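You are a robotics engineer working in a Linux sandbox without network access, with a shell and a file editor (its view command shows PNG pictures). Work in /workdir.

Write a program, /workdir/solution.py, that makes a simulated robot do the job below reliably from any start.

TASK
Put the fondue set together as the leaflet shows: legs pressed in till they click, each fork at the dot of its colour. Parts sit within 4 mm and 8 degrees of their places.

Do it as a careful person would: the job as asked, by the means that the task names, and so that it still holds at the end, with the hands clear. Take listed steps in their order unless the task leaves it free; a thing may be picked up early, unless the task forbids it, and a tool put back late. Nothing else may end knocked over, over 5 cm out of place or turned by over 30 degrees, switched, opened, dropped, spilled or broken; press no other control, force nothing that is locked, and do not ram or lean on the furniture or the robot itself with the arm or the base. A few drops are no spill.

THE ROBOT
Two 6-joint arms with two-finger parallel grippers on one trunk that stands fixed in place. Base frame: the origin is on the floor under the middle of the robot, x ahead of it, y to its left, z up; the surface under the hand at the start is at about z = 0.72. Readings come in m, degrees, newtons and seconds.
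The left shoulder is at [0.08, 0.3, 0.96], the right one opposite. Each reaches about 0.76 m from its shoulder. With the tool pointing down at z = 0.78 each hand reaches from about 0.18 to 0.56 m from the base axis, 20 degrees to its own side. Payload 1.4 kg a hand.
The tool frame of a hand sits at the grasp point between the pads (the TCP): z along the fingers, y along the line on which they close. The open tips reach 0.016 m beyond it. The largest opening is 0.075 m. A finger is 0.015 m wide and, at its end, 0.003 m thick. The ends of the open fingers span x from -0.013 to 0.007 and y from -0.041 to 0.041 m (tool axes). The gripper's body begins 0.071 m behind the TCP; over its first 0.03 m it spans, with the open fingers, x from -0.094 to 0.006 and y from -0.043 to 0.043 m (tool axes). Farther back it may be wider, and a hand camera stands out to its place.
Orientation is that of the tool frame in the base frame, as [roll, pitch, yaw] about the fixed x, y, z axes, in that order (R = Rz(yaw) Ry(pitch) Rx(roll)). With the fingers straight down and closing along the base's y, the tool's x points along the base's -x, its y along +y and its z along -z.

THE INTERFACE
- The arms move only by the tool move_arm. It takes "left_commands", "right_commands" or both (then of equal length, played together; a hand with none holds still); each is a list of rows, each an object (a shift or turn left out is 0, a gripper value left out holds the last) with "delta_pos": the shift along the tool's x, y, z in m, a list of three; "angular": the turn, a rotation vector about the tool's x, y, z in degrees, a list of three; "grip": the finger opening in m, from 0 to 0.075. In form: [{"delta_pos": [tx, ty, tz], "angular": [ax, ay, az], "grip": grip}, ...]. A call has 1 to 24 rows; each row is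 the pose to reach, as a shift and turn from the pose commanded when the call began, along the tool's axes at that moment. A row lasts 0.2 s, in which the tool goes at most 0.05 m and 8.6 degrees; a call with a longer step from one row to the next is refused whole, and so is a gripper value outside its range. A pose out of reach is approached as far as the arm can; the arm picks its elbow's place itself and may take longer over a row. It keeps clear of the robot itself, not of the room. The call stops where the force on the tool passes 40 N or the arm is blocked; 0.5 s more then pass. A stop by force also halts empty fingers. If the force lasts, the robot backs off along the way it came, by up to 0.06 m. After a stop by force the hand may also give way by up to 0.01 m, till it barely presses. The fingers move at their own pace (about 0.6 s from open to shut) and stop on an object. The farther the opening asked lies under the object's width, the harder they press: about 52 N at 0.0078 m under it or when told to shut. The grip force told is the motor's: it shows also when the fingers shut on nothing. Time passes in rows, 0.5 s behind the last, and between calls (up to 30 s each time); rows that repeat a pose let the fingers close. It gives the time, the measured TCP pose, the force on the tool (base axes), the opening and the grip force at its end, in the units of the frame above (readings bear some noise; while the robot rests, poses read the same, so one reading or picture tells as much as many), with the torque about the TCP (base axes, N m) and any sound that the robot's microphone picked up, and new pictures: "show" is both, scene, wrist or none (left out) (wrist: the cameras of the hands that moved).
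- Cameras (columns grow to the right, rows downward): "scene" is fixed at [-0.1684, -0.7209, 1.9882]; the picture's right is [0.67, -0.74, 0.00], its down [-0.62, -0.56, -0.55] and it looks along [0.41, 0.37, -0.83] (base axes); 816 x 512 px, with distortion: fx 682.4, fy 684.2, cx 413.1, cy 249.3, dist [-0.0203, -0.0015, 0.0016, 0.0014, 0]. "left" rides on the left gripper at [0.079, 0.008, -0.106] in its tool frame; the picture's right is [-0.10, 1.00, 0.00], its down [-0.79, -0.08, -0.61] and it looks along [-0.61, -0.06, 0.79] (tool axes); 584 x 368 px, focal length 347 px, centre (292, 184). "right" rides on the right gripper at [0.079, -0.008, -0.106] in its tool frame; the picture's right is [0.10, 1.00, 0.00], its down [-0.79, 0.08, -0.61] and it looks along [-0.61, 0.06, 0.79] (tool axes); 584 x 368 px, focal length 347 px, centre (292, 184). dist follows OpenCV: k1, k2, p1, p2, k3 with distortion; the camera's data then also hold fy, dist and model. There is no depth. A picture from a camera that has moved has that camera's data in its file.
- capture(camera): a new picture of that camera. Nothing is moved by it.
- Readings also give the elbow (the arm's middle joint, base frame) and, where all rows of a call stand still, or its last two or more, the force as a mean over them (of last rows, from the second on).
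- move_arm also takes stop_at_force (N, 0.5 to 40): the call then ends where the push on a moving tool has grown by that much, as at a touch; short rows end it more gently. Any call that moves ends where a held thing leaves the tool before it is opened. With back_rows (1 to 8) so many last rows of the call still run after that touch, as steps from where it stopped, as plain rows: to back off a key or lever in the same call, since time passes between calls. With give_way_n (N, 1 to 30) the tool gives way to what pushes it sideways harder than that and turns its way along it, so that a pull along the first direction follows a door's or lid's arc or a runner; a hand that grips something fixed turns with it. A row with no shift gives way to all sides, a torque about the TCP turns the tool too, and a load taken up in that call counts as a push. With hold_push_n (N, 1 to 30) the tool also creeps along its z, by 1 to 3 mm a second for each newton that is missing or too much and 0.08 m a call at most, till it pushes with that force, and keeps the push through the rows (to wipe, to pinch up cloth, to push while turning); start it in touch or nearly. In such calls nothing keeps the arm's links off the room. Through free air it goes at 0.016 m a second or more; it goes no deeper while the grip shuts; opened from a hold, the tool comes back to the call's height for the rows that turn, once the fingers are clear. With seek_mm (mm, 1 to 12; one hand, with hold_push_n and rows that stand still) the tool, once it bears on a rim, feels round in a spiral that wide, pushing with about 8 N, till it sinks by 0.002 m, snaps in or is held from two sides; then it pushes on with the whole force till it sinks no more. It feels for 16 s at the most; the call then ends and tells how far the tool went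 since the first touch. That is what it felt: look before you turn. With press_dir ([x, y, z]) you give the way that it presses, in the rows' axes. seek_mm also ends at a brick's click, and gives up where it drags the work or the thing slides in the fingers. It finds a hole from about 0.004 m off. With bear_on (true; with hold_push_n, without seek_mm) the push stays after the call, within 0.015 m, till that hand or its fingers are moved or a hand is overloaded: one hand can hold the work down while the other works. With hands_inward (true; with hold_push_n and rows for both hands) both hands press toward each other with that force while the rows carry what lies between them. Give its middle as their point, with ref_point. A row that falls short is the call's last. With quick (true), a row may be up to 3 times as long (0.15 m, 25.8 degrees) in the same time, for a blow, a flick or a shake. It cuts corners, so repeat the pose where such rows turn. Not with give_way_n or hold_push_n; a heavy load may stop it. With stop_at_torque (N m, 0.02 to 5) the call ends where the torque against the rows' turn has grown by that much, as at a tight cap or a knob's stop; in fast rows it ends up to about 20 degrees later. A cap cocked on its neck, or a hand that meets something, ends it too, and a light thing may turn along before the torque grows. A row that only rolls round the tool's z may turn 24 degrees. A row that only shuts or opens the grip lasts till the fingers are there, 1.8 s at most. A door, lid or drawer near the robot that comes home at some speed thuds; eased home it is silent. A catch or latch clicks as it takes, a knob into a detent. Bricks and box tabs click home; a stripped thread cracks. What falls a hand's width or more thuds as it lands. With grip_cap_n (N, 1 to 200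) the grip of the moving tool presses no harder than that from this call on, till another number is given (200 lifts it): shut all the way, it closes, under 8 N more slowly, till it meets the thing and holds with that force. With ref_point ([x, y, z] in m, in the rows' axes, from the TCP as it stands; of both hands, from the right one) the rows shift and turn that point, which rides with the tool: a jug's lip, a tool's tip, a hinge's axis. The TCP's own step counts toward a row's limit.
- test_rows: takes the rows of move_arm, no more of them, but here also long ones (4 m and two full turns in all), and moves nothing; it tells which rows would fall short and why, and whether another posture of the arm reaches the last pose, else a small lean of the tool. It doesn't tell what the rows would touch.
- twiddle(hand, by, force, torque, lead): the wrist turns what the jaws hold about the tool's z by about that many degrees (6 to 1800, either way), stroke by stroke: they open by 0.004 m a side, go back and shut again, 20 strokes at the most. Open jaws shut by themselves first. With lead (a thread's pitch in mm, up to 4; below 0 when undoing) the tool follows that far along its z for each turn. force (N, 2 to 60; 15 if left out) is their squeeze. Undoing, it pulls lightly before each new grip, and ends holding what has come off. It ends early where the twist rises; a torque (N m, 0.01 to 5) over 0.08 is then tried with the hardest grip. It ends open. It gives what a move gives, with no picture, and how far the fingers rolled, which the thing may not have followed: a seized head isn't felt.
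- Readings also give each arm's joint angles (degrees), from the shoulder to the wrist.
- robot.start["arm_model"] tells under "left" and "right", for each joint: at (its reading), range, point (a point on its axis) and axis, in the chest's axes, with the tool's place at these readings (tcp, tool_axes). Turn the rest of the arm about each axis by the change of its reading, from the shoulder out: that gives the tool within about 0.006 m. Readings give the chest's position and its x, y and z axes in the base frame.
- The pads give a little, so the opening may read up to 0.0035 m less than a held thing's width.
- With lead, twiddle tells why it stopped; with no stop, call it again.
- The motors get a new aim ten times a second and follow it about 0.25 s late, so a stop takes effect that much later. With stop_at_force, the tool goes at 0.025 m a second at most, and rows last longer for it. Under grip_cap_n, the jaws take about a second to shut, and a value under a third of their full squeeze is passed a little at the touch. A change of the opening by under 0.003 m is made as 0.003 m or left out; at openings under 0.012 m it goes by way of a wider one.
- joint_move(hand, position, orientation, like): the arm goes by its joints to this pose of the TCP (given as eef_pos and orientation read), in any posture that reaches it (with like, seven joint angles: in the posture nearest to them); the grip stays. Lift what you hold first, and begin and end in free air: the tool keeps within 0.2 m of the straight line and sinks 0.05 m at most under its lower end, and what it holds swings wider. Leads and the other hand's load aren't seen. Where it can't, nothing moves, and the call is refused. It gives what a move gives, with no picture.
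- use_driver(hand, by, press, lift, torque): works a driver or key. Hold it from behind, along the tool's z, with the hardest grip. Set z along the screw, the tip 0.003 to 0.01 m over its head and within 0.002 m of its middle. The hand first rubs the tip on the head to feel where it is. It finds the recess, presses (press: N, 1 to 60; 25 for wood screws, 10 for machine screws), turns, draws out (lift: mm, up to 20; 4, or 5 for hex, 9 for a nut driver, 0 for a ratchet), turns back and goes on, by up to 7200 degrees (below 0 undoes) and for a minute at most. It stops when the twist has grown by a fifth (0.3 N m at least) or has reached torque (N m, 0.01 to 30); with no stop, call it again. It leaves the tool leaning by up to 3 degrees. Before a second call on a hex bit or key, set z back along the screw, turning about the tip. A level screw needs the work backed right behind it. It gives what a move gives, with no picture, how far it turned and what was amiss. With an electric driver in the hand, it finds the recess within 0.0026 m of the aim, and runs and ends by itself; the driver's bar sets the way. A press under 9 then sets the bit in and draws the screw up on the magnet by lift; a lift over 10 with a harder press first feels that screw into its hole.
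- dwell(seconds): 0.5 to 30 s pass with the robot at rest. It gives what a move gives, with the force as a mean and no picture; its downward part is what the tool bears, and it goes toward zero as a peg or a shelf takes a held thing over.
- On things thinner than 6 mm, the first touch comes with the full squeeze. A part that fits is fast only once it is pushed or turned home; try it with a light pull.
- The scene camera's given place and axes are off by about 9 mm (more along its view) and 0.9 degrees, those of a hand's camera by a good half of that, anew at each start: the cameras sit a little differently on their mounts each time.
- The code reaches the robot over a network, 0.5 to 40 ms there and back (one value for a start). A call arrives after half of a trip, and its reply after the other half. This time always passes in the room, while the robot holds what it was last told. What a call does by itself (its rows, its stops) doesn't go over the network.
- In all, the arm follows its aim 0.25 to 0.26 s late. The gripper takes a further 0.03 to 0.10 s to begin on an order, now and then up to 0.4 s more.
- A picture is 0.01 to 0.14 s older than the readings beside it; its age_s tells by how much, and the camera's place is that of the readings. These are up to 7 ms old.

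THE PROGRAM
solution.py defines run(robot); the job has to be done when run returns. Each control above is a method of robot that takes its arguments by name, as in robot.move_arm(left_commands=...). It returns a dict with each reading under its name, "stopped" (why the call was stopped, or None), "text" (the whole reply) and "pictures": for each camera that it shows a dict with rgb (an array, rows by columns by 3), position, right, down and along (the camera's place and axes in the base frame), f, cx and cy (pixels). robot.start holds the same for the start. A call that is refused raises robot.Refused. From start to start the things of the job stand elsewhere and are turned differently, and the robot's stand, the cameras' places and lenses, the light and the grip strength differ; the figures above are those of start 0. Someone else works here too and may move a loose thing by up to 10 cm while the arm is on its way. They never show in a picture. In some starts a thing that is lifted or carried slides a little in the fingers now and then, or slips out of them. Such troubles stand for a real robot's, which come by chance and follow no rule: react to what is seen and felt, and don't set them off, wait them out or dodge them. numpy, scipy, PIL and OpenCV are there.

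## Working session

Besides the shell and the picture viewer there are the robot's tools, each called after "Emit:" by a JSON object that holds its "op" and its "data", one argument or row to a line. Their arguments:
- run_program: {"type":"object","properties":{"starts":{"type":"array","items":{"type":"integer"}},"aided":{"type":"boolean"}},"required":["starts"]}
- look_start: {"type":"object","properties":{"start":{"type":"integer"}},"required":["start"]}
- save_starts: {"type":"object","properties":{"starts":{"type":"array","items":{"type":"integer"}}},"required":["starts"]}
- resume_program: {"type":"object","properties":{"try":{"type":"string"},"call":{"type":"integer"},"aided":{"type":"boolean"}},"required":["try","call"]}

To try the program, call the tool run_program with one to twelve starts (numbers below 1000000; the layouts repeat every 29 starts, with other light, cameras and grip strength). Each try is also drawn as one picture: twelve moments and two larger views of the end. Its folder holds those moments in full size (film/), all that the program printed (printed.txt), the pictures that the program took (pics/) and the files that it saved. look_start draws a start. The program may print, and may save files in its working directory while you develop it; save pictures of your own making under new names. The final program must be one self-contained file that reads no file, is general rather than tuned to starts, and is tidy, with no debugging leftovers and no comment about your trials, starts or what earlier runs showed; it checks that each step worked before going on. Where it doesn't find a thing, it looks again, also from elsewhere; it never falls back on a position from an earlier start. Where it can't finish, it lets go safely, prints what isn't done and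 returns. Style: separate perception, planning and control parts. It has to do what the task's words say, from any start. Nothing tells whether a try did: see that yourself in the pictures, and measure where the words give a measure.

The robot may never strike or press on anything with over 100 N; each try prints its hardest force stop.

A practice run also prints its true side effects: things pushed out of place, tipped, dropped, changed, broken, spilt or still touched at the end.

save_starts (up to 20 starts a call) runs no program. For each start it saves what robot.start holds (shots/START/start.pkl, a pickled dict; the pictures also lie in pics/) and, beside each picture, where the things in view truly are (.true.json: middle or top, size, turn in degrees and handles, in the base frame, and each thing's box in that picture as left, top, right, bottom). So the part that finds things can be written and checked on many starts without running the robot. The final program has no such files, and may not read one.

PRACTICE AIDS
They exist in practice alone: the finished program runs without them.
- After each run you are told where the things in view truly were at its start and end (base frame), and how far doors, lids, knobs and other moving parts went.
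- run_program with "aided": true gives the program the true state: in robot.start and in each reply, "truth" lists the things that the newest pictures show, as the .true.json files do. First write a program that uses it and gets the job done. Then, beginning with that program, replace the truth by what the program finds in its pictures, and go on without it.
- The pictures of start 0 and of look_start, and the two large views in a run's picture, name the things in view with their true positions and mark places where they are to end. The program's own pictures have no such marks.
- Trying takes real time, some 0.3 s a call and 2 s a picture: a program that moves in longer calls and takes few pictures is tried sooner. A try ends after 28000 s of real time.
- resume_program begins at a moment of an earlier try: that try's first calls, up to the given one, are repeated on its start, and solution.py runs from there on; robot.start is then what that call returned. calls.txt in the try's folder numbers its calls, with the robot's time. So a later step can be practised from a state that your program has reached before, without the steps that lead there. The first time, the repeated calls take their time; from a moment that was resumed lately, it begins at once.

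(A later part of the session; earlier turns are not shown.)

```bash
cd /workdir; cat src/j_job.py
```

```text
from i_hands import *

# =============================================================================
# Control: the job, step by step
# =============================================================================


class Job(Worker):
    """Puts the set together."""

    MOST_TROUBLES, MOST_STEPS = 25, 200

    def __init__(self, robot):
        super().__init__(robot)
        self.planner = Planner(self.arms.values(), self.scene)
        self.seats = {}                   # the places of the steps that have been begun
        self.errands = []                 # the place for the part in hand, once for each try that is left
        self.shut_in = []                 # the parts for which the base has been dragged aside
        self.dragged = np.zeros(3)        # how far the hands have moved the base
        self.pushes = 0                   # how often they have tried to push it back
        self.is_checked = True            # whether the finished set has been looked over

    def read_colours(self, seats):
        """Gives each place in the rail the fork that has the colour of its dot."""
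        arm, scene, forks = self.arms["right"], self.scene, self.scene.named("fork")
        rack, caps, dots = Body(FULL_RACK, scene.rack.pose), [None] * 6, [None] * 6
        self.make_way(arm)
        for swing, slant in ((0, 50), (25, 35), (-25, 60)):
            points = np.array([apply(fork.pose, UP * 0.075) for fork in forks])
            if self.aim(arm, points, 0.27, looking(yaw_of(scene.rack.pose) - 60 + swing, slant + 5), *forks):
                view = self.snap(arm)
                if orient(view, [rack], 0.008) is not None:
                    caps = [cap_tint(view, fork, scene.things(fork)) if tint is None else tint for fork, tint in zip(forks, caps)]
                shot('caps', [view], [rack])  # dev
            points = apply(scene.base.pose, np.insert(DOTS, 2, RAIL + 1, axis=1) * MM)
            if self.aim(arm, points, 0.27, looking(yaw_of(scene.base.pose) + swing, slant - 5)):
                view = self.look(arm)
                dots = [dot_tint(view, scene.base, dot, scene.things()) if tint is None else tint for dot, tint in zip(DOTS, dots)]
                shot('dots', [view], [scene.base])  # dev
            if all(tint is not None for tint in caps + dots):
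                for seat, k in zip(seats, match_colours(caps, dots)):
                    seat.wants = forks[k]
                log('colours', match_colours(caps, dots), 'caps', np.array(caps) * 10, 'dots', np.array(dots) * 10)  # dev
                return
        raise Trouble("the colours of the forks and the dots are not all to be seen")

    def open_seats(self):
        """The empty places of the first step that is not done."""
        for name in STEPS:
            if name not in self.seats:
                seats = self.scene.seats(name)
                if name == "fork":
                    self.read_colours(seats)
                self.seats[name] = sorted(seats, key=lambda seat: -seat.at[0] if name != "fork" else -seat.at[1])
            seats = [seat for seat in self.seats[name] if all(part.seat is not seat for part in self.scene.parts)]
            if seats:
                return seats
        return []

    def fetch(self, part, plan):
        """Takes a part as the plan, a function, says; plans anew if the part lies otherwise. Returns the Transfer."""
        for _ in range(2):
            transfer = plan()
            if not transfer:
                raise Trouble(f"there is no way to take the {part.name}")
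            log('====', part.name, transfer.side, transfer.cost, 'from', part.place / MM, 'lean', 180 - tilt_of(transfer.take.tool), 'grip', transfer.grip.tool[:3, 3] / MM, 'open', transfer.take.gap / MM)  # dev
            self.planner.tried.append((part, transfer.side, transfer.grip))
            if self.approach(part, transfer):
                break
            self.planner.tried.pop()
        self.take(part, transfer)
        return transfer

    def fetch_for(self, seats, part, transfer):
        """Takes up a part for the first of these seats."""
        transfers, self.errands = [transfer], [seats[0]] * 3
        self.fetch(part, lambda: transfers.pop() if transfers else self.planner.direct(seats, part)[1])

    def park(self, part, transfer):
        """Takes a part and puts it down where it is better placed."""
        transfers, self.errands = [transfer], []
        transfer = self.fetch(part, lambda: transfers.pop() if transfers else self.planner.between(part, transfer.rest))
        self.set_down(self.arms[transfer.side], [transfer.rest, *self.planner.parking_places(part, transfer.rest[:3, 3])])
        checkpoint('park')  # dev

    def shift_base(self, goal):
        haul, before = self.planner.haul(goal), self.scene.base.place
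        log('==== haul', (goal[:3, 3] - before) / MM, haul and (haul[0].side, haul[1][:3, 3] / MM, 180 - tilt_of(haul[1])))  # dev
        self.scene.lost.append(self.scene.base)
        self.drag_base(*haul, goal[:3, 3] - before)
        self.dragged += self.scene.base.place - before
        checkpoint('haul')  # dev

    def drag_base_aside(self, part):
        """Moves the base if it keeps the hands from a part. Returns whether it was moved."""
        goal = self.planner.base_aside(part)
        if goal is not None:
            self.shut_in = [part, *(waiting for waiting in self.shut_in if waiting is not part)]
            self.shift_base(goal)
        return goal is not None

    def bring_out(self, part):
        """Takes up a part for which the base has made way, so that the base can go back; unless it is due, parks it."""
        if self.drag_base_aside(part):
            return
        seats = self.open_seats()
        is_due = seats[0].kind is part.kind and seats[0].wants in (None, part)
        transfer = is_due and self.planner.direct(seats, part)[1]
        if transfer:
            self.fetch_for(seats, part, transfer)
        else:
            home = Body(BASE_BULK, shifted(self.scene.base.pose, -self.dragged))
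            relay = self.planner.relay(part, avoid=[home])
            if relay:
                self.park(part, relay)
        self.shut_in.remove(part)

    def push_base_back(self):
        """Slides the base back to about where it stood, as far as there is room."""
        self.pushes += 1
        for rest in (0.008, 0.02, 0.03):
            goal = shifted(self.scene.base.pose, unit(self.dragged) * rest - self.dragged)
            if self.planner.haul(goal):
                return self.shift_base(goal)

    def free(self, part):
        """Moves what keeps the hands from a part, if anything does. Returns whether something was moved."""
        blocker = self.planner.blocker(part)
        transfer = blocker and self.planner.relay(blocker, avoid=[Body(ELBOW_ROOM, pose(p=part.middle))])
        if transfer:
            self.park(blocker, transfer)
        return bool(transfer) or self.drag_base_aside(part)

    def fill(self, seats):
        """Takes up a part for the first of these seats, or does what has to be done before that."""
        planner = self.planner
        is_first_leg = seats[0].kind.name == "leg" and len(seats) == seats[0].kind.count
        if is_first_leg and any(self.drag_base_aside(part) for part in self.scene.loose() if not part.stuck):
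            return            # the base is best dragged by an empty socket
        part, transfer = planner.direct(seats)
        cost = transfer.cost if transfer else np.inf
        if cost > planner.EASY and not (part.stuck and transfer):
            if self.free(part):
                return
            relay = planner.relay(part, seats[0], cost - planner.RELAY)
            if relay:
                self.park(part, relay)
                return
        self.fetch_for(seats, part, transfer)

    def find(self, thing):
        """Finds a lost thing again; a part may turn out to sit in its place."""
        if thing is self.scene.base:
            self.relocate_base()
        else:
            taken = [part.seat for part in self.scene.parts]
            seats = [seat for seat in self.seats.get(thing.name, ()) if seat not in taken and seat.wants in (None, thing)]
            self.search(thing, [thing.origin, *(seat.pose for seat in seats)])
            if thing.name != "leg":
                thing.seat = next((seat for seat in seats if seat.holds(thing.pose)), None)
        self.scene.lost.remove(thing)

    def check(self):
        """Looks the set over from several sides; a part that a hand may have knocked out of its place counts as lost."""
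        scene = self.scene
        views = self.circle(scene.base.middle[None], [(True, 0, 35, 0.33), (False, 0, 40, 0.33), (True, 30, 55, 0.33)],
                            *scene.assembly())
        views = [view for view in views if orient(view, [scene.base], 0.012, scene.things()) is not None]
        for part in (part for name in ("cup", "fork", "pot", "guard") for part in scene.named(name) if views):
            seen, (as_left, length) = Part(part.kind, part.pose), support(views, part, scene.things())
            share = track(views, seen, scene.things(part), 0.006, 3)
            log('check', part.name, share, as_left, length, (seen.place - part.seat.pose[:3, 3]) / MM, tilt_of(seen.pose))  # dev
            if share is not None and length > 30 and (share < 0.3 or share > as_left + 0.25 and not part.seat.holds(seen.pose)):
                scene.lost.append(part)
        shot('check', views, scene.assembly(), scene.things())  # dev
        for part in scene.lost:
            part.seat = None
        self.is_checked = True

    def step(self):
        """Does the next thing that is called for. Returns whether there was any."""
        holder = next((arm for arm in self.arms.values() if arm.part), None)
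        if self.scene.base in self.scene.lost:
            self.find(self.scene.base)
        elif holder and self.errands:
            self.deliver(holder, self.errands.pop())
            self.is_checked = bool(self.scene.loose())
            checkpoint('placed')  # dev
        elif holder:
            self.set_down(holder, self.planner.parking_places(holder.part, holder.part.middle))
        elif self.scene.lost:
            self.find(self.scene.lost[0])
        elif self.shut_in:
            self.bring_out(self.shut_in[0])
        elif norm(self.dragged) > 0.035 and self.pushes < 3:
            self.push_base_back()
        elif not self.is_checked:
            self.check()
        elif self.open_seats():
            self.fill(self.open_seats())
        else:
            return False
        return True

    def assemble(self):
        troubles = []
        for _ in range(self.MOST_STEPS):
            try:
                if not self.step():
                    return
            except Trouble as trouble:
                log('Trouble', trouble)  # dev
                troubles.append((str(trouble), len(self.scene.loose())))
                if len(troubles) > self.MOST_TROUBLES or troubles.count(troubles[-1]) > (4 if isinstance(trouble, Lost) else 3):
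                    raise
                print(f"Trying again: {trouble}.")
                if isinstance(trouble, Misheld):
                    self.errands = []
                doubted = trouble.thing if isinstance(trouble, Lost) else isinstance(trouble, Bumped) and self.scene.base
                if doubted and doubted not in self.scene.lost:
                    self.scene.lost.append(doubted)
                checkpoint('trouble')  # dev

    def finish(self):
        """Lets go of what is still held, takes the hands clear and tells what is not done."""
        for arm in self.arms.values():
            with suppress(Trouble):
                if arm.part:
                    self.set_down(arm, self.planner.parking_places(arm.part, arm.part.middle))
        for arm in self.arms.values():
            with suppress(Trouble):
                self.make_way(arm)
        seated = [part.name for part in self.scene.parts if part.seat]
        undone = [f"{kind.count - seated.count(name)} x {name}" for name, kind in KINDS.items() if seated.count(name) < kind.count]
        print(f"Not in place: {', '.join(undone)}." if undone else "The fondue set is put together.")

    def run(self):
        try:
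            if not self.scene.base:  # dev
                self.survey()  # dev
                checkpoint('survey')  # dev
            #final self.survey()
            self.assemble()
        except Trouble as trouble:
            print(f"Giving up: {trouble}.")
        self.finish()
```

```bash
cd /workdir; cat src/e_perception.py; ./lg 031_start142 'colours' 600; for r in runs/0[23]*; do grep -h '^.*colours' $r/log.txt 2>/dev/null | head -1 | cut -c1-60; done | head -40
```

```text
from c_models import *
from d_edges import *

# =============================================================================
# Perception: finding the camera's seat, the base and the parts
# =============================================================================

LIKELY, SURE = 0.5, 0.6      # shares of a body's edges that have to show


def find_mount(side, picture, gap):
    """Where a hand's camera truly sits, from the outline of the fingers in its picture."""
    view, hand = View(picture, np.eye(4)), Body(finger_outline(gap), inverse(CAMERA_MOUNT[side]))
    expected, shifts = hand.pose, lattice(0.013, (0.0012, 0.001, 0.0012), hand.pose[:3, :3])
    hand.pose = shifted(hand.pose, shifts[Trace(view, hand).scan(shifts).argmax()])
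    fit([(view, hand)], {hand: (expected, spread(5, 0.35))}, reaches=(2, 1.5, 1, 1))
    return inverse(hand.pose)


def support(views, body, others=()):
    """The share of a body's edges that the views show, in their weakest direction, and the edges' length."""
    found, length = np.array([Trace(view, body, others).support() for view in views]).transpose(1, 0, 2)
    mean = found.sum() / (length.sum() + 1e-9)
    weakest = ((found + 5 * mean) / (length + 5)).min(1)
    weights = np.sqrt(length.sum(1))
    return float(weakest @ weights / (weights.sum() + 1e-9)), float(length.sum() / 3)


def orient(view, bodies, reach, others=()):
    """Finds the camera's pose, within a reach, from bodies that stand still. Returns its covariance, or None."""
    expected, others = view.pose, [*bodies, *others]
    bodies = [body for body in bodies if view.inside(view.project(body.skin[::5])[0]).any()]
    step, swing = (0.002, round(reach / 0.014) * 2) if reach > 0.01 else (0.001, 0)
    rolls, shifts = range(-swing, swing + 1, 2), lattice((reach, reach, min(reach, 0.012)), (step, step, 3 * step), expected[:3, :3])
    best = -np.inf, expected
    for roll in rolls:
        view.pose = expected @ pose(rot_z(roll))
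        traces = [trace for trace in (Trace(view.shrunk(2), body, others) for body in bodies) if len(trace) > 10]
        if traces:
            scores = sum(trace.scan(shifts) for trace in traces) * (1 - 0.15 * (norm(shifts, axis=1) / shifts.max()) ** 2)
            best = max(best, (scores.max(), shifted(view.pose, -shifts[scores.argmax()])), key=lambda b: b[0])
    view.pose = best[1]
    covariance = fit([(view, body) for body in bodies], {view: (expected, spread(reach / 3 / MM, reach / 0.01))},
                     others, (5, 4, 3, 2, 1.5, 1) if reach > 0.01 else (3, 2, 1.5, 1))
    shares, lengths = np.reshape([support([view], body, others) for body in bodies], (-1, 2)).T
    if lengths.sum() > 60 and shares @ lengths > 0.45 * lengths.sum():
        return covariance[view]
    view.pose = expected
    return None


def track(views, part, others, reach, angle, poses=()):
    """Fits a part that lies at its last pose, or else within a reach of it or of one of some others.

    Returns the share of its edges that show; None if the views could hardly show any.
    """
    expected, best = part.pose, (-1.0, None)
    if sum(Trace(view, part, others).project()[2].sum() for view in views) < 20:
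        return None
    step = np.maximum(np.divide(reach, 7), MM)
    coarse = [view.shrunk(int(np.clip(1.4 * step.max() * view.f / norm(view.place - part.middle), 1, 4))) for view in views]
    scanned, near, wide = likeliest(coarse, part, [expected, *poses], lattice(reach, step), others), (3, 2, 1.5, 1), (6, 4, 3, 2, 1.5, 1)
    for start, reaches, doubt in ((expected, near, 0), (scanned, near, 0.05), (expected, wide, 0.08), (scanned, wide, 0.08)):
        if reaches is near or best[0] < SURE:
            part.pose = start
            fit([(view, part) for view in views], {part: (start, spread(0.4 * np.divide(reach, MM), angle))}, others, reaches)
            best = max(best, (support(views, part, others)[0] - doubt, part.pose), key=lambda b: b[0])
    part.pose = best[1]
    if len(part.kind.turns) == len(ROUND):
        part.pose = pose(align(expected[:3, 2], part.pose[:3, 2]) @ expected[:3, :3], part.place)
    return best[0]


def guesses(views, shape, centre, reach, yaws, count):
    """The likeliest places of a large upright body near a point, from shrunk views."""
    small, shifts, found = [view.shrunk(3) for view in views], lattice((0.04, 0.04, 0), 0.005), []
    for tile, yaw in product(lattice((*reach, 0), 0.08), yaws):
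        body = Body(shape, pose(rot_z(yaw), centre + tile))
        traces = [trace for trace in (Trace(view, body) for view in small) if len(trace) > 20]
        if traces:
            scores = sum(trace.scan(shifts, 200) for trace in traces)
            found.append((scores.max(), shifted(body.pose, shifts[scores.argmax()])))
    best = []
    for _, T in sorted(found, key=lambda f: -f[0]):
        if len(best) < count and all(distance > 0.03 or angle > 12 for distance, angle in (apart(T, B) for B in best)):
            best.append(T)
    return best


def find_base(view):
    """The base, as one picture of a camera that is not yet calibrated shows it, or None."""
    expected, best = view.pose, (0, None)
    for T in guesses([view], BASE, np.array([0.43, -0.06, MAT]), (0.09, 0.17), range(0, 360, 6), 5):
        base = Body(BASE, T, "base")
        if orient(view, [base], 0.04) is not None:
            share, length = support([view], base)
            T = expected @ inverse(view.pose) @ T
            if share > 0.62 and length > 250 and share * length > best[0]:
                best = share * length, Body(BASE, pose(rot_z(yaw_of(T)), (*T[:2, 3], MAT)), "base")
        view.pose = expected
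    return best[1]


def table_tint(views, base):
    """The tint of the bare table round the base."""
    points = lattice((0.25, 0.42, 0), 0.012) + (0.52, base.place[1], MAT)
    tints = np.vstack([view.shrunk(2).tints(points[view.sees(points, [base])]) for view in views])
    return np.median(tints[tints[:, 2] > np.median(tints[:, 2]) - 0.7], axis=0)


def colours(tints):
    """Which of these tints count as each colour."""
    warm, green, light = tints.T
    return {"blue": warm < -0.8, "grey": (warm > -0.8) & (warm < -0.27), "black": light < -0.8,
            "green": (green > 0.07 + 0.25 * np.maximum(warm, 0)) & (warm < 0.65),
            "brass": (warm > 0.35) & (green > 0.12), "orange": (warm > 0.2) & (green < 0.01)}


def has_its_colours(views, part, others):
    inner = part.middle + 0.93 * (part.skin - part.middle)
    tints = np.vstack([view.tints(inner[view.sees(inner, others)]) for view in views])
    found = colours(tints)
    return len(tints) > 20 and all(found[name].mean() >= share for name, share in part.kind.colours.items())


def best_views(views, body, others, count):
    """The views that show the most of a body, the nearer ones counting more."""
    points = body.skin[::max(1, len(body.shape.skin) // 25)]
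    worth = np.array([view.sees(points, others).mean() ** 2 / norm(view.place - body.middle) for view in views])
    return [views[k] for k in np.argsort(-worth)[:count] if worth[k] > 0.15 * worth.max()]


def fit_loosely(views, body, prior, others):
    """Fits a body to views whose poses are each a little off. Returns its support, and the views as moved."""
    views = [copy(view) for view in views]
    fit([(view, body) for view in views],
        {body: (body.pose, prior), **{view: (view.pose, spread(1.5, 0.25)) for view in views}}, others)
    share, length = support(views, body, others)
    return share * min(1.0, length / 60), views


def likeliest(views, body, poses, shifts, others):
    """The best of these poses of a body, each after the best of the shifts."""
    best = -np.inf, body.pose
    for T in poses:
        traces = [trace for trace in (Trace(view, body.at(T), others) for view in views) if len(trace) > 5]
        if traces:
            scores = sum(trace.scan(shifts, 60) for trace in traces) / np.sqrt(sum(t.project()[2].sum() for t in traces) + 20)
            if scores.max() > best[0]:
                best = scores.max(), shifted(T, shifts[scores.argmax()])
    return best[1]


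def find_fixture(views, others, shape, T, reach, swing, pitch=None):
    """The pose of a large upright body that stands within this reach and swing of a pose, or None.

    A row of like things also fits fairly well when it is off by their pitch, so those poses are tried as well.
    """
    def tried(start):
        body = Body(shape, start)
        share = fit_loosely(best_views(views, body, others, 6), body, spread(5, (0.3, 0.3, 3)), others)[0]
        return share, pose(rot_z(yaw_of(body.pose)), (*body.place[:2], T[2, 3]))

    yaws = yaw_of(T) + np.arange(-swing, swing + 1, 3)
    found = [tried(guess) for guess in guesses(best_views(views, Body(shape, T), others, 8), shape, T[:3, 3], reach, yaws, 3)]
    if pitch is not None:
        found += [tried(start @ pose(p=np.multiply(pitch, k))) for (_, start), k in product(found, (-2, -1, 1, 2))]
    log('fixture', [(round(s, 2), int(B[0, 3] / MM), int(B[1, 3] / MM)) for s, B in sorted(found, key=lambda f: -f[0])[:6]])  # dev
    return max([(0.4, None), *found], key=lambda f: f[0])[1]


def find_fixtures(views, scene):
    """Adds to the scene the rack with its forks, the holders with their legs and the leaflet, if the views show them."""
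    others, expected = scene.things(), pose(p=scene.base.place + RACK_FROM_BASE)
    rack = find_fixture(views, others, FULL_RACK, expected, (0.09, 0.09), 9, (SLOT * MM, 0, 0))
    holders = None if rack is None else find_fixture(views, others, FULL_HOLDERS, rack @ pose(p=HOLDERS_AT), (0, 0), 3)
    if holders is not None:
        scene.rack = Body(RACK_SHAPE, rack, "rack")
        scene.holders = [Body(HOLDER, holders @ T, "holder") for T in HOLDERS_IN_ROW]
        scene.parts += [Part(KINDS["fork"], rack @ T) for T in FORKS_IN_RACK]
        scene.parts += [Part(KINDS["leg"], holder.pose) for holder in scene.holders]
        leaflet = find_fixture(views, scene.things(), LEAFLET, rack @ pose(p=(0.32, 0.16, TABLE - MAT)), (0.09, 0.09), 18)
        scene.leaflet = None if leaflet is None else Body(LEAFLET, leaflet, "leaflet")


class ColourMap:
    """For each cell of the table, the share of the views that see each colour at a height above it."""

    CELL = 0.005

    def __init__(self, views, scene, height):
        xs, ys = np.arange(0.13, 0.86, self.CELL), np.arange(-0.74, 0.46, self.CELL)
        self.cells = np.stack(np.meshgrid(xs, ys, [0.0], indexing="ij"), -1)[:, :, 0]
        points = self.cells.reshape(-1, 3)
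        points[:, 2] = scene.ground(points)
        on_board, points, total = points[:, 2] > MAT + MM, points + UP * height, np.zeros(len(points))
        free = TABLE_TOP.distance(apply(inverse(scene.rack.pose), points)) < 0.008
        if scene.leaflet:
            free &= LEAFLET.distance(apply(inverse(scene.leaflet.pose), points)) > 0.01
        shares = {name: np.zeros(len(points)) for name in colours(np.zeros((0, 3)))}
        for view in views:
            seen = free & view.sees(points, scene.things())
            weight = (0.3 / norm(points[seen] - view.place, axis=1)) ** 2
            total[seen] += weight
            for name, found in colours(view.shrunk(2).tints(points[seen])).items():
                shares[name][seen] += weight * found
        shares["orange"][on_board] = 0
        self.shares = {name: (share / (total + 0.1)).reshape(len(xs), -1) for name, share in shares.items()}
        self.known = (total / (total + 0.1)).reshape(len(xs), -1)

    def spots(self, kind, attitudes):
        """Places where a patch of a kind's size and colours stands out, the clearest first."""
        share = sum(self.shares[name] for name in kind.colours)
        half = int(kind.shape.radius / self.CELL) + 4
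        under = lattice((half * self.CELL, half * self.CELL, 0), self.CELL) - UP * 0.3
        scores = np.zeros_like(share)
        for R in attitudes:
            back = inverse(pose(R, -R @ kind.shape.bounds.mean(0)))
            patch = kind.shape.hides(apply(back, UP * 50), apply(back, under)).reshape(2 * half + 1, -1).astype(np.float32)
            around = cv2.dilate(patch, np.ones((7, 7))) - cv2.dilate(patch, np.ones((3, 3)))
            inside, outside, known = (cv2.filter2D(image, -1, mask / mask.sum())
                                      for image, mask in ((share, patch), (share, around), (self.known, around)))
            scores = np.maximum(scores, inside - outside / (known + 0.02))
        peaks = (scores >= cv2.dilate(scores, np.ones((half | 1, half | 1)))) & (scores > 0.09)
        return self.cells[peaks][np.argsort(-scores[peaks])]


def attitudes(kind, fallen):
    """Groups of the ways in which a part may stand, or lie once it has fallen over."""
    turns = list(rot_z([0] if len(kind.turns) == len(ROUND) else np.arange(0, 360 / len(kind.turns), 10)))
    if not fallen:
        tilts = (14, 27) if len(turns) == 1 else (12,)
        return [turns, [turn(heading(yaw) * tilt) @ R for tilt in tilts for yaw in range(0, 360, 60) for R in turns]]
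    on_side, upside_down = [rot_z(yaw) @ rot_y(90) for yaw in range(0, 360, 15)], [R @ rot_y(180) for R in turns]
    return [on_side] if kind.is_rod else [upside_down] if kind.shape.radius > 0.06 else [on_side, upside_down]


def recognise(views, scene, kind, poses, reach, grounded=True):
    """The support for a part of this kind within a reach of one of these poses, and that part."""
    part, others = Part(kind, poses[0]), scene.things()
    chosen = best_views(views, part, others, 5)
    if not chosen:
        return 0.0, part
    part.pose = likeliest([view.shrunk(2) for view in chosen[:4]], part, poses,
                          lattice((reach, reach, 0.005), (0.003, 0.003, 0.005)), others)
    share, moved = fit_loosely(chosen, part, spread(5, 12), others)
    if kind.name == "pot" and share > 0.4:
        part.pose = likeliest([view.shrunk(2) for view in best_views(views, part, others, 10)], Body(HANDLE, part.pose),
                              part.pose @ pose(rot_z(np.arange(0, 360, 4))), lattice(0, 1), others)
        share, moved = fit_loosely(chosen, part, spread(5, 12), others)
    hover = (part.skin[:, 2] - scene.ground(part.skin)).min() * grounded
    clash = min(body.shape.distance(apply(inverse(body.pose), part.skin)).min() for body in others)
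    if share < LIKELY or abs(hover) > 0.012 or clash < -0.006 or not has_its_colours(moved, part, others):
        return 0.0, part
    sight = unit(np.mean([unit(part.middle - view.place) for view in chosen], axis=0))
    part.pose = shifted(part.pose, sight * hover / max(-sight[2], 0.5))
    return share, part


def recognise_at(views, scene, kind, spots, fallen, reach=None):
    """The best supported part of this kind that stands, or has fallen over, at one of these spots."""
    best = 0.0, None
    for ways, spot in product(attitudes(kind, fallen), spots):
        if best[0] < SURE:
            poses = [kind.resting(R, spot) for R in ways]
            best = max(best, recognise(views, scene, kind, poses, reach or 0.013 + 0.17 * kind.shape.radius), key=lambda b: b[0])
    return best


def candidates(views, scene, kind, colour_map, fallen, wanted):
    """The supports and the parts of one kind that the views show where the map has its colours, the surest first."""
    spots = [spot for spot in colour_map.spots(kind, attitudes(kind, fallen)[0])
             if all(norm((spot - part.middle)[:2]) > 0.02 and
                    part.shape.distance(apply(inverse(part.pose), [spot + UP * 0.012]))[0] > 0.01 for part in scene.parts)]
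    found = []
    for spot in spots[:wanted + 7]:
        if sum(share > SURE for share, _ in found) < wanted:
            share, part = recognise_at(views, scene, kind, [spot], fallen)
            if share > LIKELY and all(norm(part.middle - rival.middle) > 0.02 for _, rival in found):
                found.append((share, part))
    return sorted(found, key=lambda f: -f[0])[:wanted]


def find_parts(views, scene):
    """Adds to the scene the missing parts that the views show standing on the table."""
    maps = {}
    for name in ("pot", "guard", "ring", "cover", "tin", "cup", "burner", "snuffer"):
        kind, height = KINDS[name], 0.04 if name == "pot" else 0.012
        if kind in scene.missing():
            maps[height] = maps.get(height) or ColourMap(views, scene, height)
            scene.parts += [part for _, part in candidates(views, scene, kind, maps[height], False, kind.count - len(scene.named(name)))]


def find_again(views, scene, kind, poses):
    """The support and the pose of a part that has got away: at one of some poses, under the first of them, or anywhere."""
    def findings():
        for T in poses:
            yield recognise(views, scene, kind, [T], 0.012, False)
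        colour_map = ColourMap(views, scene, 0.04 if kind.name == "pot" else 0.012)
        spots = np.array(sorted(lattice((0.05, 0.05, 0), 0.05), key=norm)) + Body(kind.shape, poses[0]).middle
        spots[:, 2] = scene.ground(spots)
        for fallen in (True,) if kind.is_rod else (False, True):
            yield from candidates(views, scene, kind, colour_map, fallen, 1)
            yield recognise_at(views, scene, kind, spots, fallen, 0.027)

    best = 0.0, None
    for share, part in findings():
        log('  finding', share, part and part.place / MM, part and tilt_of(part.pose))  # dev
        if share > best[0]:
            best = share, part.pose
        if share > SURE:
            break
    return best


def tint_of(view, points, others):
    """The colour that a view shows at these points, as one tint, or None."""
    seen = view.sees(points, others)
    return np.median(view.tints(points[seen]), axis=0) if seen.sum() >= 4 else None


def cap_tint(view, fork, others):
    toward = unit(apply(inverse(fork.pose), view.place) * (1, 1, 0))
    points = [rot_z(angle) @ toward * 7 + UP * z for angle in (-30, -10, 10, 30) for z in (70, 73, 76, 79)]
    return tint_of(view, apply(fork.pose, np.array(points) * MM), others)


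def dot_tint(view, base, dot, others):
    return tint_of(view, apply(on_base(base, dot, RAIL + 0.5), lattice((0.002, 0.002, 0), MM)), others)


def match_colours(caps, dots):
    """For each dot, the number of the cap that has its colour."""
    caps, dots = (np.subtract(tints, np.mean(tints, axis=0)) * (1, 1.5, 0.6) for tints in (caps, dots))
    return linear_sum_assignment(((dots[:, None] - caps) ** 2).sum(2))[1]
[516] colours [2,4,1,0,5,3] caps [[14.2,1.7,-15.7],
[477] colours [2,4,1,5,0,3] caps [[14.2,1.9,-11.2],
[449] colours [2,4,1,5,0,3] caps [[14.5,1.5,-15.3],
[510] colours [2,4,1,5,0,3] caps [[12.3,1.0,-14.0],
[563] colours [2,4,1,5,0,3] caps [[13.6,1.5,-15.2],
[485] colours [2,4,1,5,0,3] caps [[15.8,2.4,-15.0],
[523] colours [2,4,1,5,0,3] caps [[14.5,1.8,-15.8],
[644] colours [2,4,1,5,0,3] caps [[14.8,1.4,-14.6],
[507] colours [2,4,1,5,0,3] caps [[16.4,2.5,-16.3],
[536] colours [2,4,1,5,0,3] caps [[14.3,1.0,-16.8],
[476] colours [2,4,1,5,0,3] caps [[16.8,2.4,-15.3],
[507] colours [2,4,1,5,0,3] caps [[15.2,1.9,-16.2],
[584] colours [2,4,1,5,0,3] caps [[16.6,2.6,-16.5],
[543] colours [3,5,2,0,1,4] caps [[2.0,0.2,-7.5],
[516] colours [3,5,2,0,1,4] caps [[2.4,0.3,-6.1],
[560] colours [2,4,1,5,0,3] caps [[14.9,2.0,-15.4],
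[522] colours [2,4,1,5,0,3] caps [[13.2,1.6,-9.8],
[457] colours [2,4,1,5,0,3] caps [[15.0,1.9,-15.1],
[516] colours [2,4,1,0,5,3] caps [[14.2,1.7,-15.7],
```

```bash
cd /workdir; cat src/h_eyes.py; ls runs/031_start142/shots | grep -E 'caps|dots'; cat show.py
```

```text
from e_perception import *
from g_control import *

# =============================================================================
# Control: going places and looking at things
# =============================================================================

TALL, SMALL = 0.945, 0.785        # heights that nothing on the table, and no loose part but the pot, reaches
SWEEPS = [[("left", 0.33, 0.43, 0, 15, 0.36), ("left", 0.5, 0.42, 0, 30, 0.36), ("left", 0.7, 0.38, 0, 45, 0.36),
           ("left", 0.7, 0.18, 0, 45, 0.36), ("left", 0.68, 0, 0, 50, 0.36), ("right", 0.68, -0.02, 0, 42, 0.36),
           ("right", 0.66, -0.24, 0, 40, 0.36), ("right", 0.5, -0.44, 0, 30, 0.36), ("right", 0.33, -0.48, 0, 20, 0.36)],
          [("right", 0.3, -0.53, -20, 15, 0.3), ("right", 0.45, -0.53, 10, 25, 0.3), ("right", 0.21, -0.3, -50, 15, 0.25),
           ("right", 0.21, -0.05, 20, 25, 0.25), ("right", 0.66, -0.1, 0, 30, 0.27), ("left", 0.7, 0.05, 0, 40, 0.27),
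           ("left", 0.21, 0.15, -20, 25, 0.25), ("left", 0.22, 0.3, -50, 15, 0.25)]]
CIRCLES = [[(True, 0, 20, 0.3), (True, 45, 40, 0.3), (True, -45, 40, 0.3)],
           [(False, 0, 45, 0.3), (False, 30, 30, 0.3), (True, 0, 55, 0.36), (True, 0, 0, 0.24)]]


class Explorer:
    """Moves the arms round what is known of the table, and keeps that knowledge fresh."""

    def __init__(self, robot):
        self.robot, self.link, self.scene = robot, Link(robot), Scene()
        self.arms = {side: Arm(self.link, side) for side in SIDES}

    def room(self, arm):
        """What an arm has to keep clear of; while things are missing, it keeps above them."""
        missing = self.scene.missing() + [part.kind for part in self.scene.parts if part in self.scene.lost]
        floor = TALL if not self.scene.rack else 0.82 if KINDS["pot"] in missing else SMALL if missing else TABLE
        return Room([*self.scene.obstacles(arm.part), *self.arms[other(arm.side)].space()], floor)

    def go(self, arm, tool):
        """Brings the tool to a pose by a clear way."""
        start = arm.tool
        if apart(start, tool)[0] > 0.08:
            arm.set_bias(np.zeros(6))
        load = arm.part and apply(arm.held, arm.part.shape.skin)
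        cruise = 0.775 + arm.tool[2, 3] - arm.part.skin[:, 2].min() if arm.part else 0.81
        corners = route(arm, start, tool, self.room(arm), load, cruise)
        if corners is None:
            raise NoWay(f"no clear way for the {arm.side} arm")
        arm.travel(corners, 0.025 if arm.part else 0.035)

    def rest(self, arm):
        """Takes an arm up and out to its own side."""
        out = -30 * SIGN[arm.side]
        tool = pose(attitude(out, 20), SHOULDER[arm.side] + heading(out) * 0.3 + UP * 0.07)
        if apart(arm.tool, tool)[0] > 0.03:
            self.go(arm, tool)

    def make_way(self, arm):
        """Takes the other arm out of this one's way, unless it holds something."""
        neighbour = self.arms[other(arm.side)]
        if not neighbour.part:
            try:
                self.rest(neighbour)
            except NoWay:
                self.rest(arm)
                self.rest(neighbour)

    def snap(self, arm, picture=None):
        """A view from a hand's camera, placed by the calibrated readings."""
        picture = picture or self.robot.capture(camera=arm.side)["pictures"][arm.side]
        camera, neighbour = arm.tool @ arm.mount, self.arms[other(arm.side)].body()
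        view = View(picture, camera, [(hand_solid(arm.gap), inverse(arm.mount), 1.2 * MM), (TRUNK.shape, inverse(camera), 0),
                                      (neighbour.shape, inverse(camera) @ neighbour.pose, 2 * MM)], arm.wood)
        view.tag = (self.robot.count, arm.side)  # dev
        return view

    def aim(self, arm, target, distance, direction, *without, unlike=None):
        """Points a hand's camera at a spot, or at some points. Returns whether it could."""
        screens = [*self.scene.things(*without), self.arms[other(arm.side)].body()] if self.scene.rack else ()
        for tool in viewpoints(arm, np.atleast_2d(target), self.room(arm), distance, direction, screens, unlike):
            with suppress(NoWay):
                if all(apart(tool, barred)[0] > 0.05 for barred in arm.barred):
                    self.go(arm, tool)
                    return True
        return False

    def sight_base(self, arm, view):
        """Adds to an arm's calibration from a view of the base."""
        covariance = orient(view, [self.scene.base], 0.04)
        if covariance is not None:
            arm.calibration.note(arm.reading, view.pose, covariance)
            learn([a.calibration for a in self.arms.values()], self.scene.base)

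    def calibrate(self):
        """Finds the base, and from views of it the errors of both arms. Returns the views."""
        left, right = self.arms["left"], self.arms["right"]
        for arm in (left, right):
            arm.calibration.mount = find_mount(arm.side, self.robot.start["pictures"][arm.side], arm.gap)
        views = [(arm, arm.reading, self.snap(arm, self.robot.start["pictures"][arm.side])) for arm in (left, right)]
        view = views[-1][2]
        for y, swing in ((-0.1, 0), (0.0, 20), (-0.2, -20), (0.1, 0), (-0.1, 30), (None, None)):
            self.scene.base = find_base(view)
            if self.scene.base or y is None:
                break
            self.aim(right, np.array([0.43, y, MAT]), 0.42, looking(25 + swing, 35))
            view = self.snap(right)
        if not self.scene.base:
            raise Trouble("the base is not to be seen")
        self.sight_base(right, view)
        for arm in (right, left):
            self.make_way(arm)
            wishes = [(0, 0, 0, 35), (20, 0, 40, 45), (20, 0, -40, 45), (60, 0, 0, 65), (-50, 70, -15, 15),
                      (-50, -70, 20, 25), (40, 60, 20, 55), (40, -60, -20, 55), (0, 0, 15, 25), (0, 0, -15, 50)]
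            for x, y, swing, slant in wishes:
                target = apply(self.scene.base.pose, np.array([x, y, BOARD]) * MM)
                out = bearing(target - SHOULDER[arm.side])
                if len(arm.calibration.sightings) < 7 and self.aim(arm, target, 0.34, looking(out + swing, slant)):
                    views.append((arm, arm.reading, self.snap(arm)))
                    self.sight_base(arm, views[-1][2])
            if len(arm.calibration.sightings) < 4:
                raise Trouble(f"the {arm.side} camera does not make out the base")
        for arm in (left, right):
            arm.wood = table_tint([view for owner, _, view in views if owner is arm], self.scene.base)
        for arm, reading, view in views:
            view.pose, view.wood = arm.truth_for(reading) @ arm.mount, arm.wood
        return [view for _, _, view in views]

    def sweep(self, spots):
        """Views of spots on the table: rows of the side that looks, x, y from the base, swing, slant and distance."""
        views = []
        for side, x, y, swing, slant, distance in spots:
            arm, target = self.arms[side], np.array([x, self.scene.base.place[1] + y, MAT])
            self.make_way(arm)
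            if self.aim(arm, target, distance, looking(bearing(target - SHOULDER[side]) + swing, slant)):
                views.append(self.snap(arm))
        return views

    def circle(self, points, looks, *without):
        """Views of some points: rows of whether the nearer free hand looks, swing, slant and distance."""
        middle, views = points.mean(0), []
        arms = sorted((arm for arm in self.arms.values() if not arm.part), key=lambda arm: norm(middle - SHOULDER[arm.side]))
        for is_near, swing, slant, distance in looks:
            arm = arms[0 if is_near else -1]
            self.make_way(arm)
            if self.aim(arm, points, distance, looking(bearing(middle - SHOULDER[arm.side]) + swing, slant), *without):
                views.append(self.snap(arm))
        return views

    def search(self, part, poses):
        """Finds a part again: from several sides where it was last seen, then all over the table."""
        scene, views = self.scene, []
        rest = copy(scene)
        rest.parts = [known for known in scene.parts if known is not part]
        spot = np.r_[part.middle[:2], scene.ground([part.middle])] + lattice((0.04, 0.04, 0), 0.04)
        if scene.is_on_base(part):
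            spot = np.vstack([spot, part.skin[::len(part.skin) // 9]])
        for n, looks in enumerate(CIRCLES + SWEEPS):
            for view in self.circle(spot, looks, part) if n < len(CIRCLES) else self.sweep(looks):
                if scene.is_on_base(part):
                    orient(view, [scene.base], 0.012, scene.things())
                views.append(view)
            share, T = find_again(views, rest, part.kind, [part.pose, *poses])
            shot('search', views[-6:], [part.at(T)] if share else [], rest.things())  # dev
            if share > (LIKELY if n else SURE):
                part.pose = T
                log('FOUND', part.name, share, part.place / MM, tilt_of(part.pose))  # dev
                return
        raise Trouble(f"the {part.name} is nowhere to be seen")

    def relocate_base(self):
        """Finds the base again after it has been moved."""
        scene, views = self.scene, []
        for looks in CIRCLES:
            views += self.circle(scene.base.middle[None], [(*look[:3], 0.38) for look in looks], *scene.assembly())
            T = find_fixture(views, scene.things(*scene.assembly()), BASE, scene.base.pose, (0.09, 0.09), 30)
            shot('base', views, [scene.base.at(scene.base.pose if T is None else T)], scene.things(*scene.assembly()))  # dev
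            if T is not None:
                log('BASE moved', (T[:3, 3] - scene.base.place) / MM, yaw_of(T) - yaw_of(scene.base.pose), 'at', T[:3, 3] / MM, yaw_of(T))  # dev
                scene.move_base(T)
                return
        raise Trouble("the base is not to be seen")

    def survey(self):
        """Finds everything, looking into more corners as long as something is missing."""
        views = self.calibrate()
        for spots in SWEEPS:
            views += self.sweep(spots)
            if not self.scene.rack:
                find_fixtures(views, self.scene)
            if self.scene.rack:
                find_parts(views, self.scene)
            if not self.scene.missing():
                shot('survey', views, self.scene.things())  # dev
                return
        shot('survey', views, self.scene.things())  # dev
        raise Trouble(f"not to be seen: {', '.join(kind.name for kind in self.scene.missing())}")
0514_caps.pkl
0516_dots.pkl
import os;os.environ['OMP_NUM_THREADS']='1'
import sys;sys.path.insert(0,'/workdir/src')
from j_job import *
from tools import draw,mont
import devhooks,glob
np.set_printoptions(precision=2,suppress=True,linewidth=170)
def pixels(d,v): v.rgb=cv2.imdecode(v.rgb,1)
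def get(d,n):
    d=glob.glob(f'runs/{d}*')[0] if not d.startswith('runs') else d
    f=glob.glob(f'{d}/shots/{int(n):04d}_*.pkl')[0];V,B,O=devhooks.load(f)
    for v in V: pixels(d,v)
    return V,B,O,os.path.basename(f)[:-4]
if __name__=='__main__':
    # show.py RUN zoom n1 n2 ...   (zoom 1 = whole picture)
    d=sys.argv[1];z=int(sys.argv[2]);ims=[];lab=[]
    for n in sys.argv[3:]:
        V,B,O,name=get(d,n)
        for v in V: ims.append(draw(v,B,O,z,(440,368) if z>1 else None));lab.append(name+v.tag[1][0])
    mont(ims,3 if z>1 else 2,'v/a.png',1,lab)
```

```bash
cd /workdir; grep -A12 'colours' runs/031_start142/log.txt | cut -c1-100; grep -A12 'colours' runs/031_start137/log.txt | cut -c1-100;  python3 show.py 031_start142 2 514 516; cat tools.py | head -60; cat src/d_edges.py | sed -n 1,90p
```

```text
[516] colours [2,4,1,0,5,3] caps [[14.2,1.7,-15.7],
[1.1,5.3,-18.8],
[0.0,-0.3,-11.5],
[11.3,-5.2,-18.7],
[-16.3,-2.1,-11.9],
[14.2,6.9,-8.3]] dots [[-5.7,-0.7,5.6],
[-17.1,-1.8,-8.2],
[-5.2,7.0,-16.6],
[10.8,3.8,-20.8],
[12.5,1.6,-9.2],
[7.4,-6.1,-4.3]]
[516] ==== fork right 0.81 from [412.8,-540.3,850.5] lean 50.00 grip [-5.0,0.0,62.2] open 33.60
[519] inspect fork 0.61 moved [-0.7,-1.1,0.1] tilt 0.56 bias [0.0,0.0,0.0]
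[457] colours [2,4,1,5,0,3] caps [[15.0,1.9,-15.1],
[1.1,5.1,-18.6],
[-0.3,-0.4,-10.9],
[12.8,-4.7,-18.4],
[-15.6,-2.0,-11.7],
[14.3,7.0,-7.2]] dots [[-6.2,-0.8,4.1],
[-16.2,-1.9,-6.2],
[-5.1,6.0,-14.2],
[13.8,6.6,-15.2],
[13.3,1.4,-17.8],
[7.8,-6.2,-6.7]]
[457] ==== fork right 0.86 from [411.4,-523.3,850.5] lean 50.00 grip [-5.0,0.0,62.2] open 33.60
[460] inspect fork 0.64 moved [-1.2,-3.7,1.0] tilt 0.60 bias [0.0,0.0,0.0]
import sys;sys.path.insert(0,'/workdir/src');sys.path.insert(0,'/workdir')
from d_edges import *
import pickle,glob,json,d_edges
d_edges.Body=Body
from mont import mont
np.set_printoptions(precision=2,suppress=True,linewidth=170)
def campose(p):
    R=np.c_[p['right'],p['down'],p['along']];u,_,v=np.linalg.svd(R);return pose(u@v,p['position'])
def draw(view,bodies,others=(),s=2,crop=None,gam=.65,flip=True):
    im=(255*(view.rgb[...,::-1]/255.)**gam).astype(np.uint8)
    im=cv2.resize(im,None,fx=s,fy=s,interpolation=cv2.INTER_CUBIC)
    allp=[]
    for b in bodies:
        t=Trace(view,b,list(others)+list(bodies))
        if not len(t): continue
        px=t.project()[0];_,bel,_,_=t.match(1.0);allp.append(px)
        for p,w in zip(px,bel):
            cv2.circle(im,tuple(((p+.5)*s*16-8).astype(int)),int(16*(.5 if s<3 else .9)),(0,255,0) if w>.3 else (255,0,255),-1,cv2.LINE_AA,4)
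    if crop and allp:
        c=((allp[0].min(0)+allp[0].max(0))/2*s).astype(int);w,h=crop
        x=int(np.clip(c[0]-w//2,0,im.shape[1]-w));y=int(np.clip(c[1]-h//2,0,im.shape[0]-h));im=im[y:y+h,x:x+w]
    return np.ascontiguousarray(im[::-1,::-1]) if flip else im
def shapefit(build,params,free,items,reach=1.0,priors=None,iters=4,sig=3.0,others=lambda it:()):
    """items: list of (view, body, movable(Body), (prior pose, weights), builder kwargs). Schur-solves shape params + one pose per item."""
    p0=dict(params)
    for it in range(iters):
        n=len(free);H=np.eye(n)/sig**2;b=np.array([(p0[k]-params[k])/sig**2 for k in free]);keep=[];cache={}
        for view,body,mov,pr,kw in items:
            key=repr(kw)
            if key not in cache: cache[key]=[build(params,**kw)]+[build(dict(params,**{k:params[k]+1e-4}),**kw) for k in free]
            S=cache[key];body.shape=S[0]
            eye=apply(inverse(body.pose),view.pose[:3,3])
            P,Tn,sp=S[0].outline(eye);seen=view.sees(apply(body.pose,P),[body,*others(view)])
            if seen.sum()<5: continue
            t=Trace(view,body,others(view));off,Jb,Jc=t.equations(reach)
            Jp=np.zeros((len(off),n))
            for j in range(n):
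                P2=S[j+1].outline(eye)[0]
                if len(P2)==len(P): Jp[:,j]=(((P2-P)[seen]@body.pose[:3,:3].T)*Jb[:,:3]).sum(1)/1e-4
            J=Jb if mov is body else Jc
            keep.append((mov,pr,J,Jp,off))
        groups={}
        for mov,pr,J,Jp,off in keep: groups.setdefault(mov,[pr,[],[],[]]);g=groups[mov];g[1].append(J);g[2].append(Jp);g[3].append(off)
        back=[]
        for mov,(pr,J,Jp,off) in groups.items():
            J,Jp,off=np.vstack(J),np.vstack(Jp),np.concatenate(off);W=pr[1].T@pr[1]
            A=np.linalg.inv(J.T@J+W);c=J.T@off+W@step_between(mov.pose,pr[0]);B=J.T@Jp
            H+=Jp.T@Jp-B.T@A@B;b+=Jp.T@off-B.T@A@c;back.append((mov,A,B,c))
        d=np.linalg.solve(H,b)
        for k,x in zip(free,d): params[k]+=x
        for mov,A,B,c in back: mov.pose=nudged(mov.pose,A@(c-B@d))
    sd=np.sqrt(np.diag(np.linalg.inv(H)))
    return ' '.join(f'{k}={params[k]:.2f}({s:.2f})' for k,s in zip(free,sd))
def shift_search(view,body,R=30,others=()):
    t=Trace(view,body,others);px,nm,sh=t.project();gx,gy=view.slopes
    ks=np.arange(-R,R+1);acc=np.zeros((len(ks),)*2,np.float32)
    E=[]
    for k in range(12):
        a=np.pi*k/12;m=norm(gx*np.cos(a)+gy*np.sin(a),axis=2);tot=np.sqrt((gx**2+gy**2).sum(2))
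        E.append(np.pad(cv2.GaussianBlur((m/(tot+1e-6))**8*tot**2/(tot**2+.045**2),(0,0),1.5),R+1))
from a_geometry import *

# =============================================================================
# Perception: fitting shapes to the edges in pictures
# =============================================================================

EDGE_STRENGTH = 0.045     # relative brightness change per pixel at which an edge counts half
SLOPE_UNIT = 1 / 8192
DIRECTIONS = 12


class View(Body):
    """One picture, with the camera's pose and the bodies that may block its sight."""

    def __init__(self, picture, T, screens=(), wood=np.zeros(3)):
        super().__init__(None, T, "camera")
        self.rgb = np.ascontiguousarray(picture["rgb"])
        self.f = picture["f"]
        self.centre = np.array([picture["cx"], picture["cy"]]) - 0.5
        self.size = np.array(self.rgb.shape[1::-1])
        self.screens = list(screens)      # (shape, pose in the camera's frame, margin)
        self.wood = wood                  # the tint that the table has for this camera
        self.kept = {}                    # what has been worked out from the picture, shared with copies

    def shrunk(self, factor):
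        """This view at a lower resolution, in which a rougher guess still meets the edges."""
        if factor not in self.kept:
            rgb = cv2.resize(self.rgb, None, fx=1 / factor, fy=1 / factor, interpolation=cv2.INTER_AREA)
            cx, cy = (self.centre + 0.5) / factor
            self.kept[factor] = View({"rgb": rgb, "f": self.f / factor, "cx": cx, "cy": cy}, self.pose, self.screens)
        self.kept[factor].pose, self.kept[factor].wood = self.pose, self.wood
        return self.kept[factor]

    @property
    def slopes(self):
        """Relative gradients along x and y of the brightness and of two colour contrasts."""
        if "slopes" not in self.kept:
            image = cv2.GaussianBlur(self.rgb.astype(np.float32), (0, 0), 0.7)
            level = cv2.GaussianBlur(image, (0, 0), 3) + 14
            mix = np.array([[1 / 3, 1 / 3, 1 / 3], [0.8, 0, -0.8], [-0.75, 1.5, -0.75]], np.float32)
            self.kept["slopes"] = [cv2.transform(cv2.Sobel(image, -1, *order) / (8 * SLOPE_UNIT * level), mix)
                                   .astype(np.int16) for order in ((1, 0), (0, 1))]
        return self.kept["slopes"]

    @property
    def energy(self):
        """One map for each edge direction: high near such an edge, about zero in clutter."""
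        if "energy" not in self.kept:
            gx, gy = (slope * np.float32(SLOPE_UNIT) for slope in self.slopes)
            xx, xy, yy = (gx * gx).sum(2), (gx * gy).sum(2), (gy * gy).sum(2)
            total = xx + yy + 1e-12
            strength = total / (total + EDGE_STRENGTH ** 2)
            maps = []
            for angle in np.pi * np.arange(DIRECTIONS) / DIRECTIONS:
                c, s = np.float32(np.cos(angle)), np.float32(np.sin(angle))
                part = ((c * c * xx + 2 * c * s * xy + s * s * yy) / total) ** 2
                maps.append(cv2.GaussianBlur(part * part * strength, (0, 0), 1.3))
            maps = np.array(maps)
            self.kept["energy"] = np.pad(np.round(120 * (maps - maps.mean(0))).astype(np.int8), ((0, 0), (1, 1), (1, 1)))
        return self.kept["energy"]

    def project(self, points):
        """Pixels and depths of points in the world."""
        p = (np.asarray(points) - self.pose[:3, 3]) @ self.pose[:3, :3]
        depth = np.maximum(p[..., 2], 1e-3)
        return self.centre + self.f * p[..., :2] / depth[..., None], depth

    def inside(self, pixels, border=3):
        return np.all((pixels > border) & (pixels < self.size - 1 - border), axis=-1)

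    def sees(self, points, bodies=()):
        """Which world points are in the picture, and hidden neither by a hand nor by the bodies."""
        pixels, depth = self.project(points)
        seen = self.inside(pixels) & (depth > 0.02)
        blockers = [(Body(shape, self.pose @ T), margin) for shape, T, margin in self.screens]
        rays = unit(points - self.place)
        for body, margin in blockers + [(body, -0.3 * MM) for body in bodies]:
            middle, radius = body.middle - self.place, body.shape.radius + 2 * MM
            near = seen & (rays @ middle > (np.sqrt(middle @ middle - radius ** 2) if norm(middle) > radius else -np.inf))
            if near.any():
                back = inverse(body.pose)
                seen[near] = ~body.shape.hides(apply(back, self.place), apply(back, points[near]), margin)
        return seen

    def tints(self, points):
        """How much redder than blue, greener than purple and brighter than the table these points look."""
        columns, rows = np.clip(np.round(self.project(points)[0]).astype(int), 0, self.size - 1).T
        red, green, blue = np.log(self.rgb[rows, columns].T + 4.0)
        return np.c_[red - blue, green - (red + blue) / 2, (red + green + blue) / 3] - self.wood
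```

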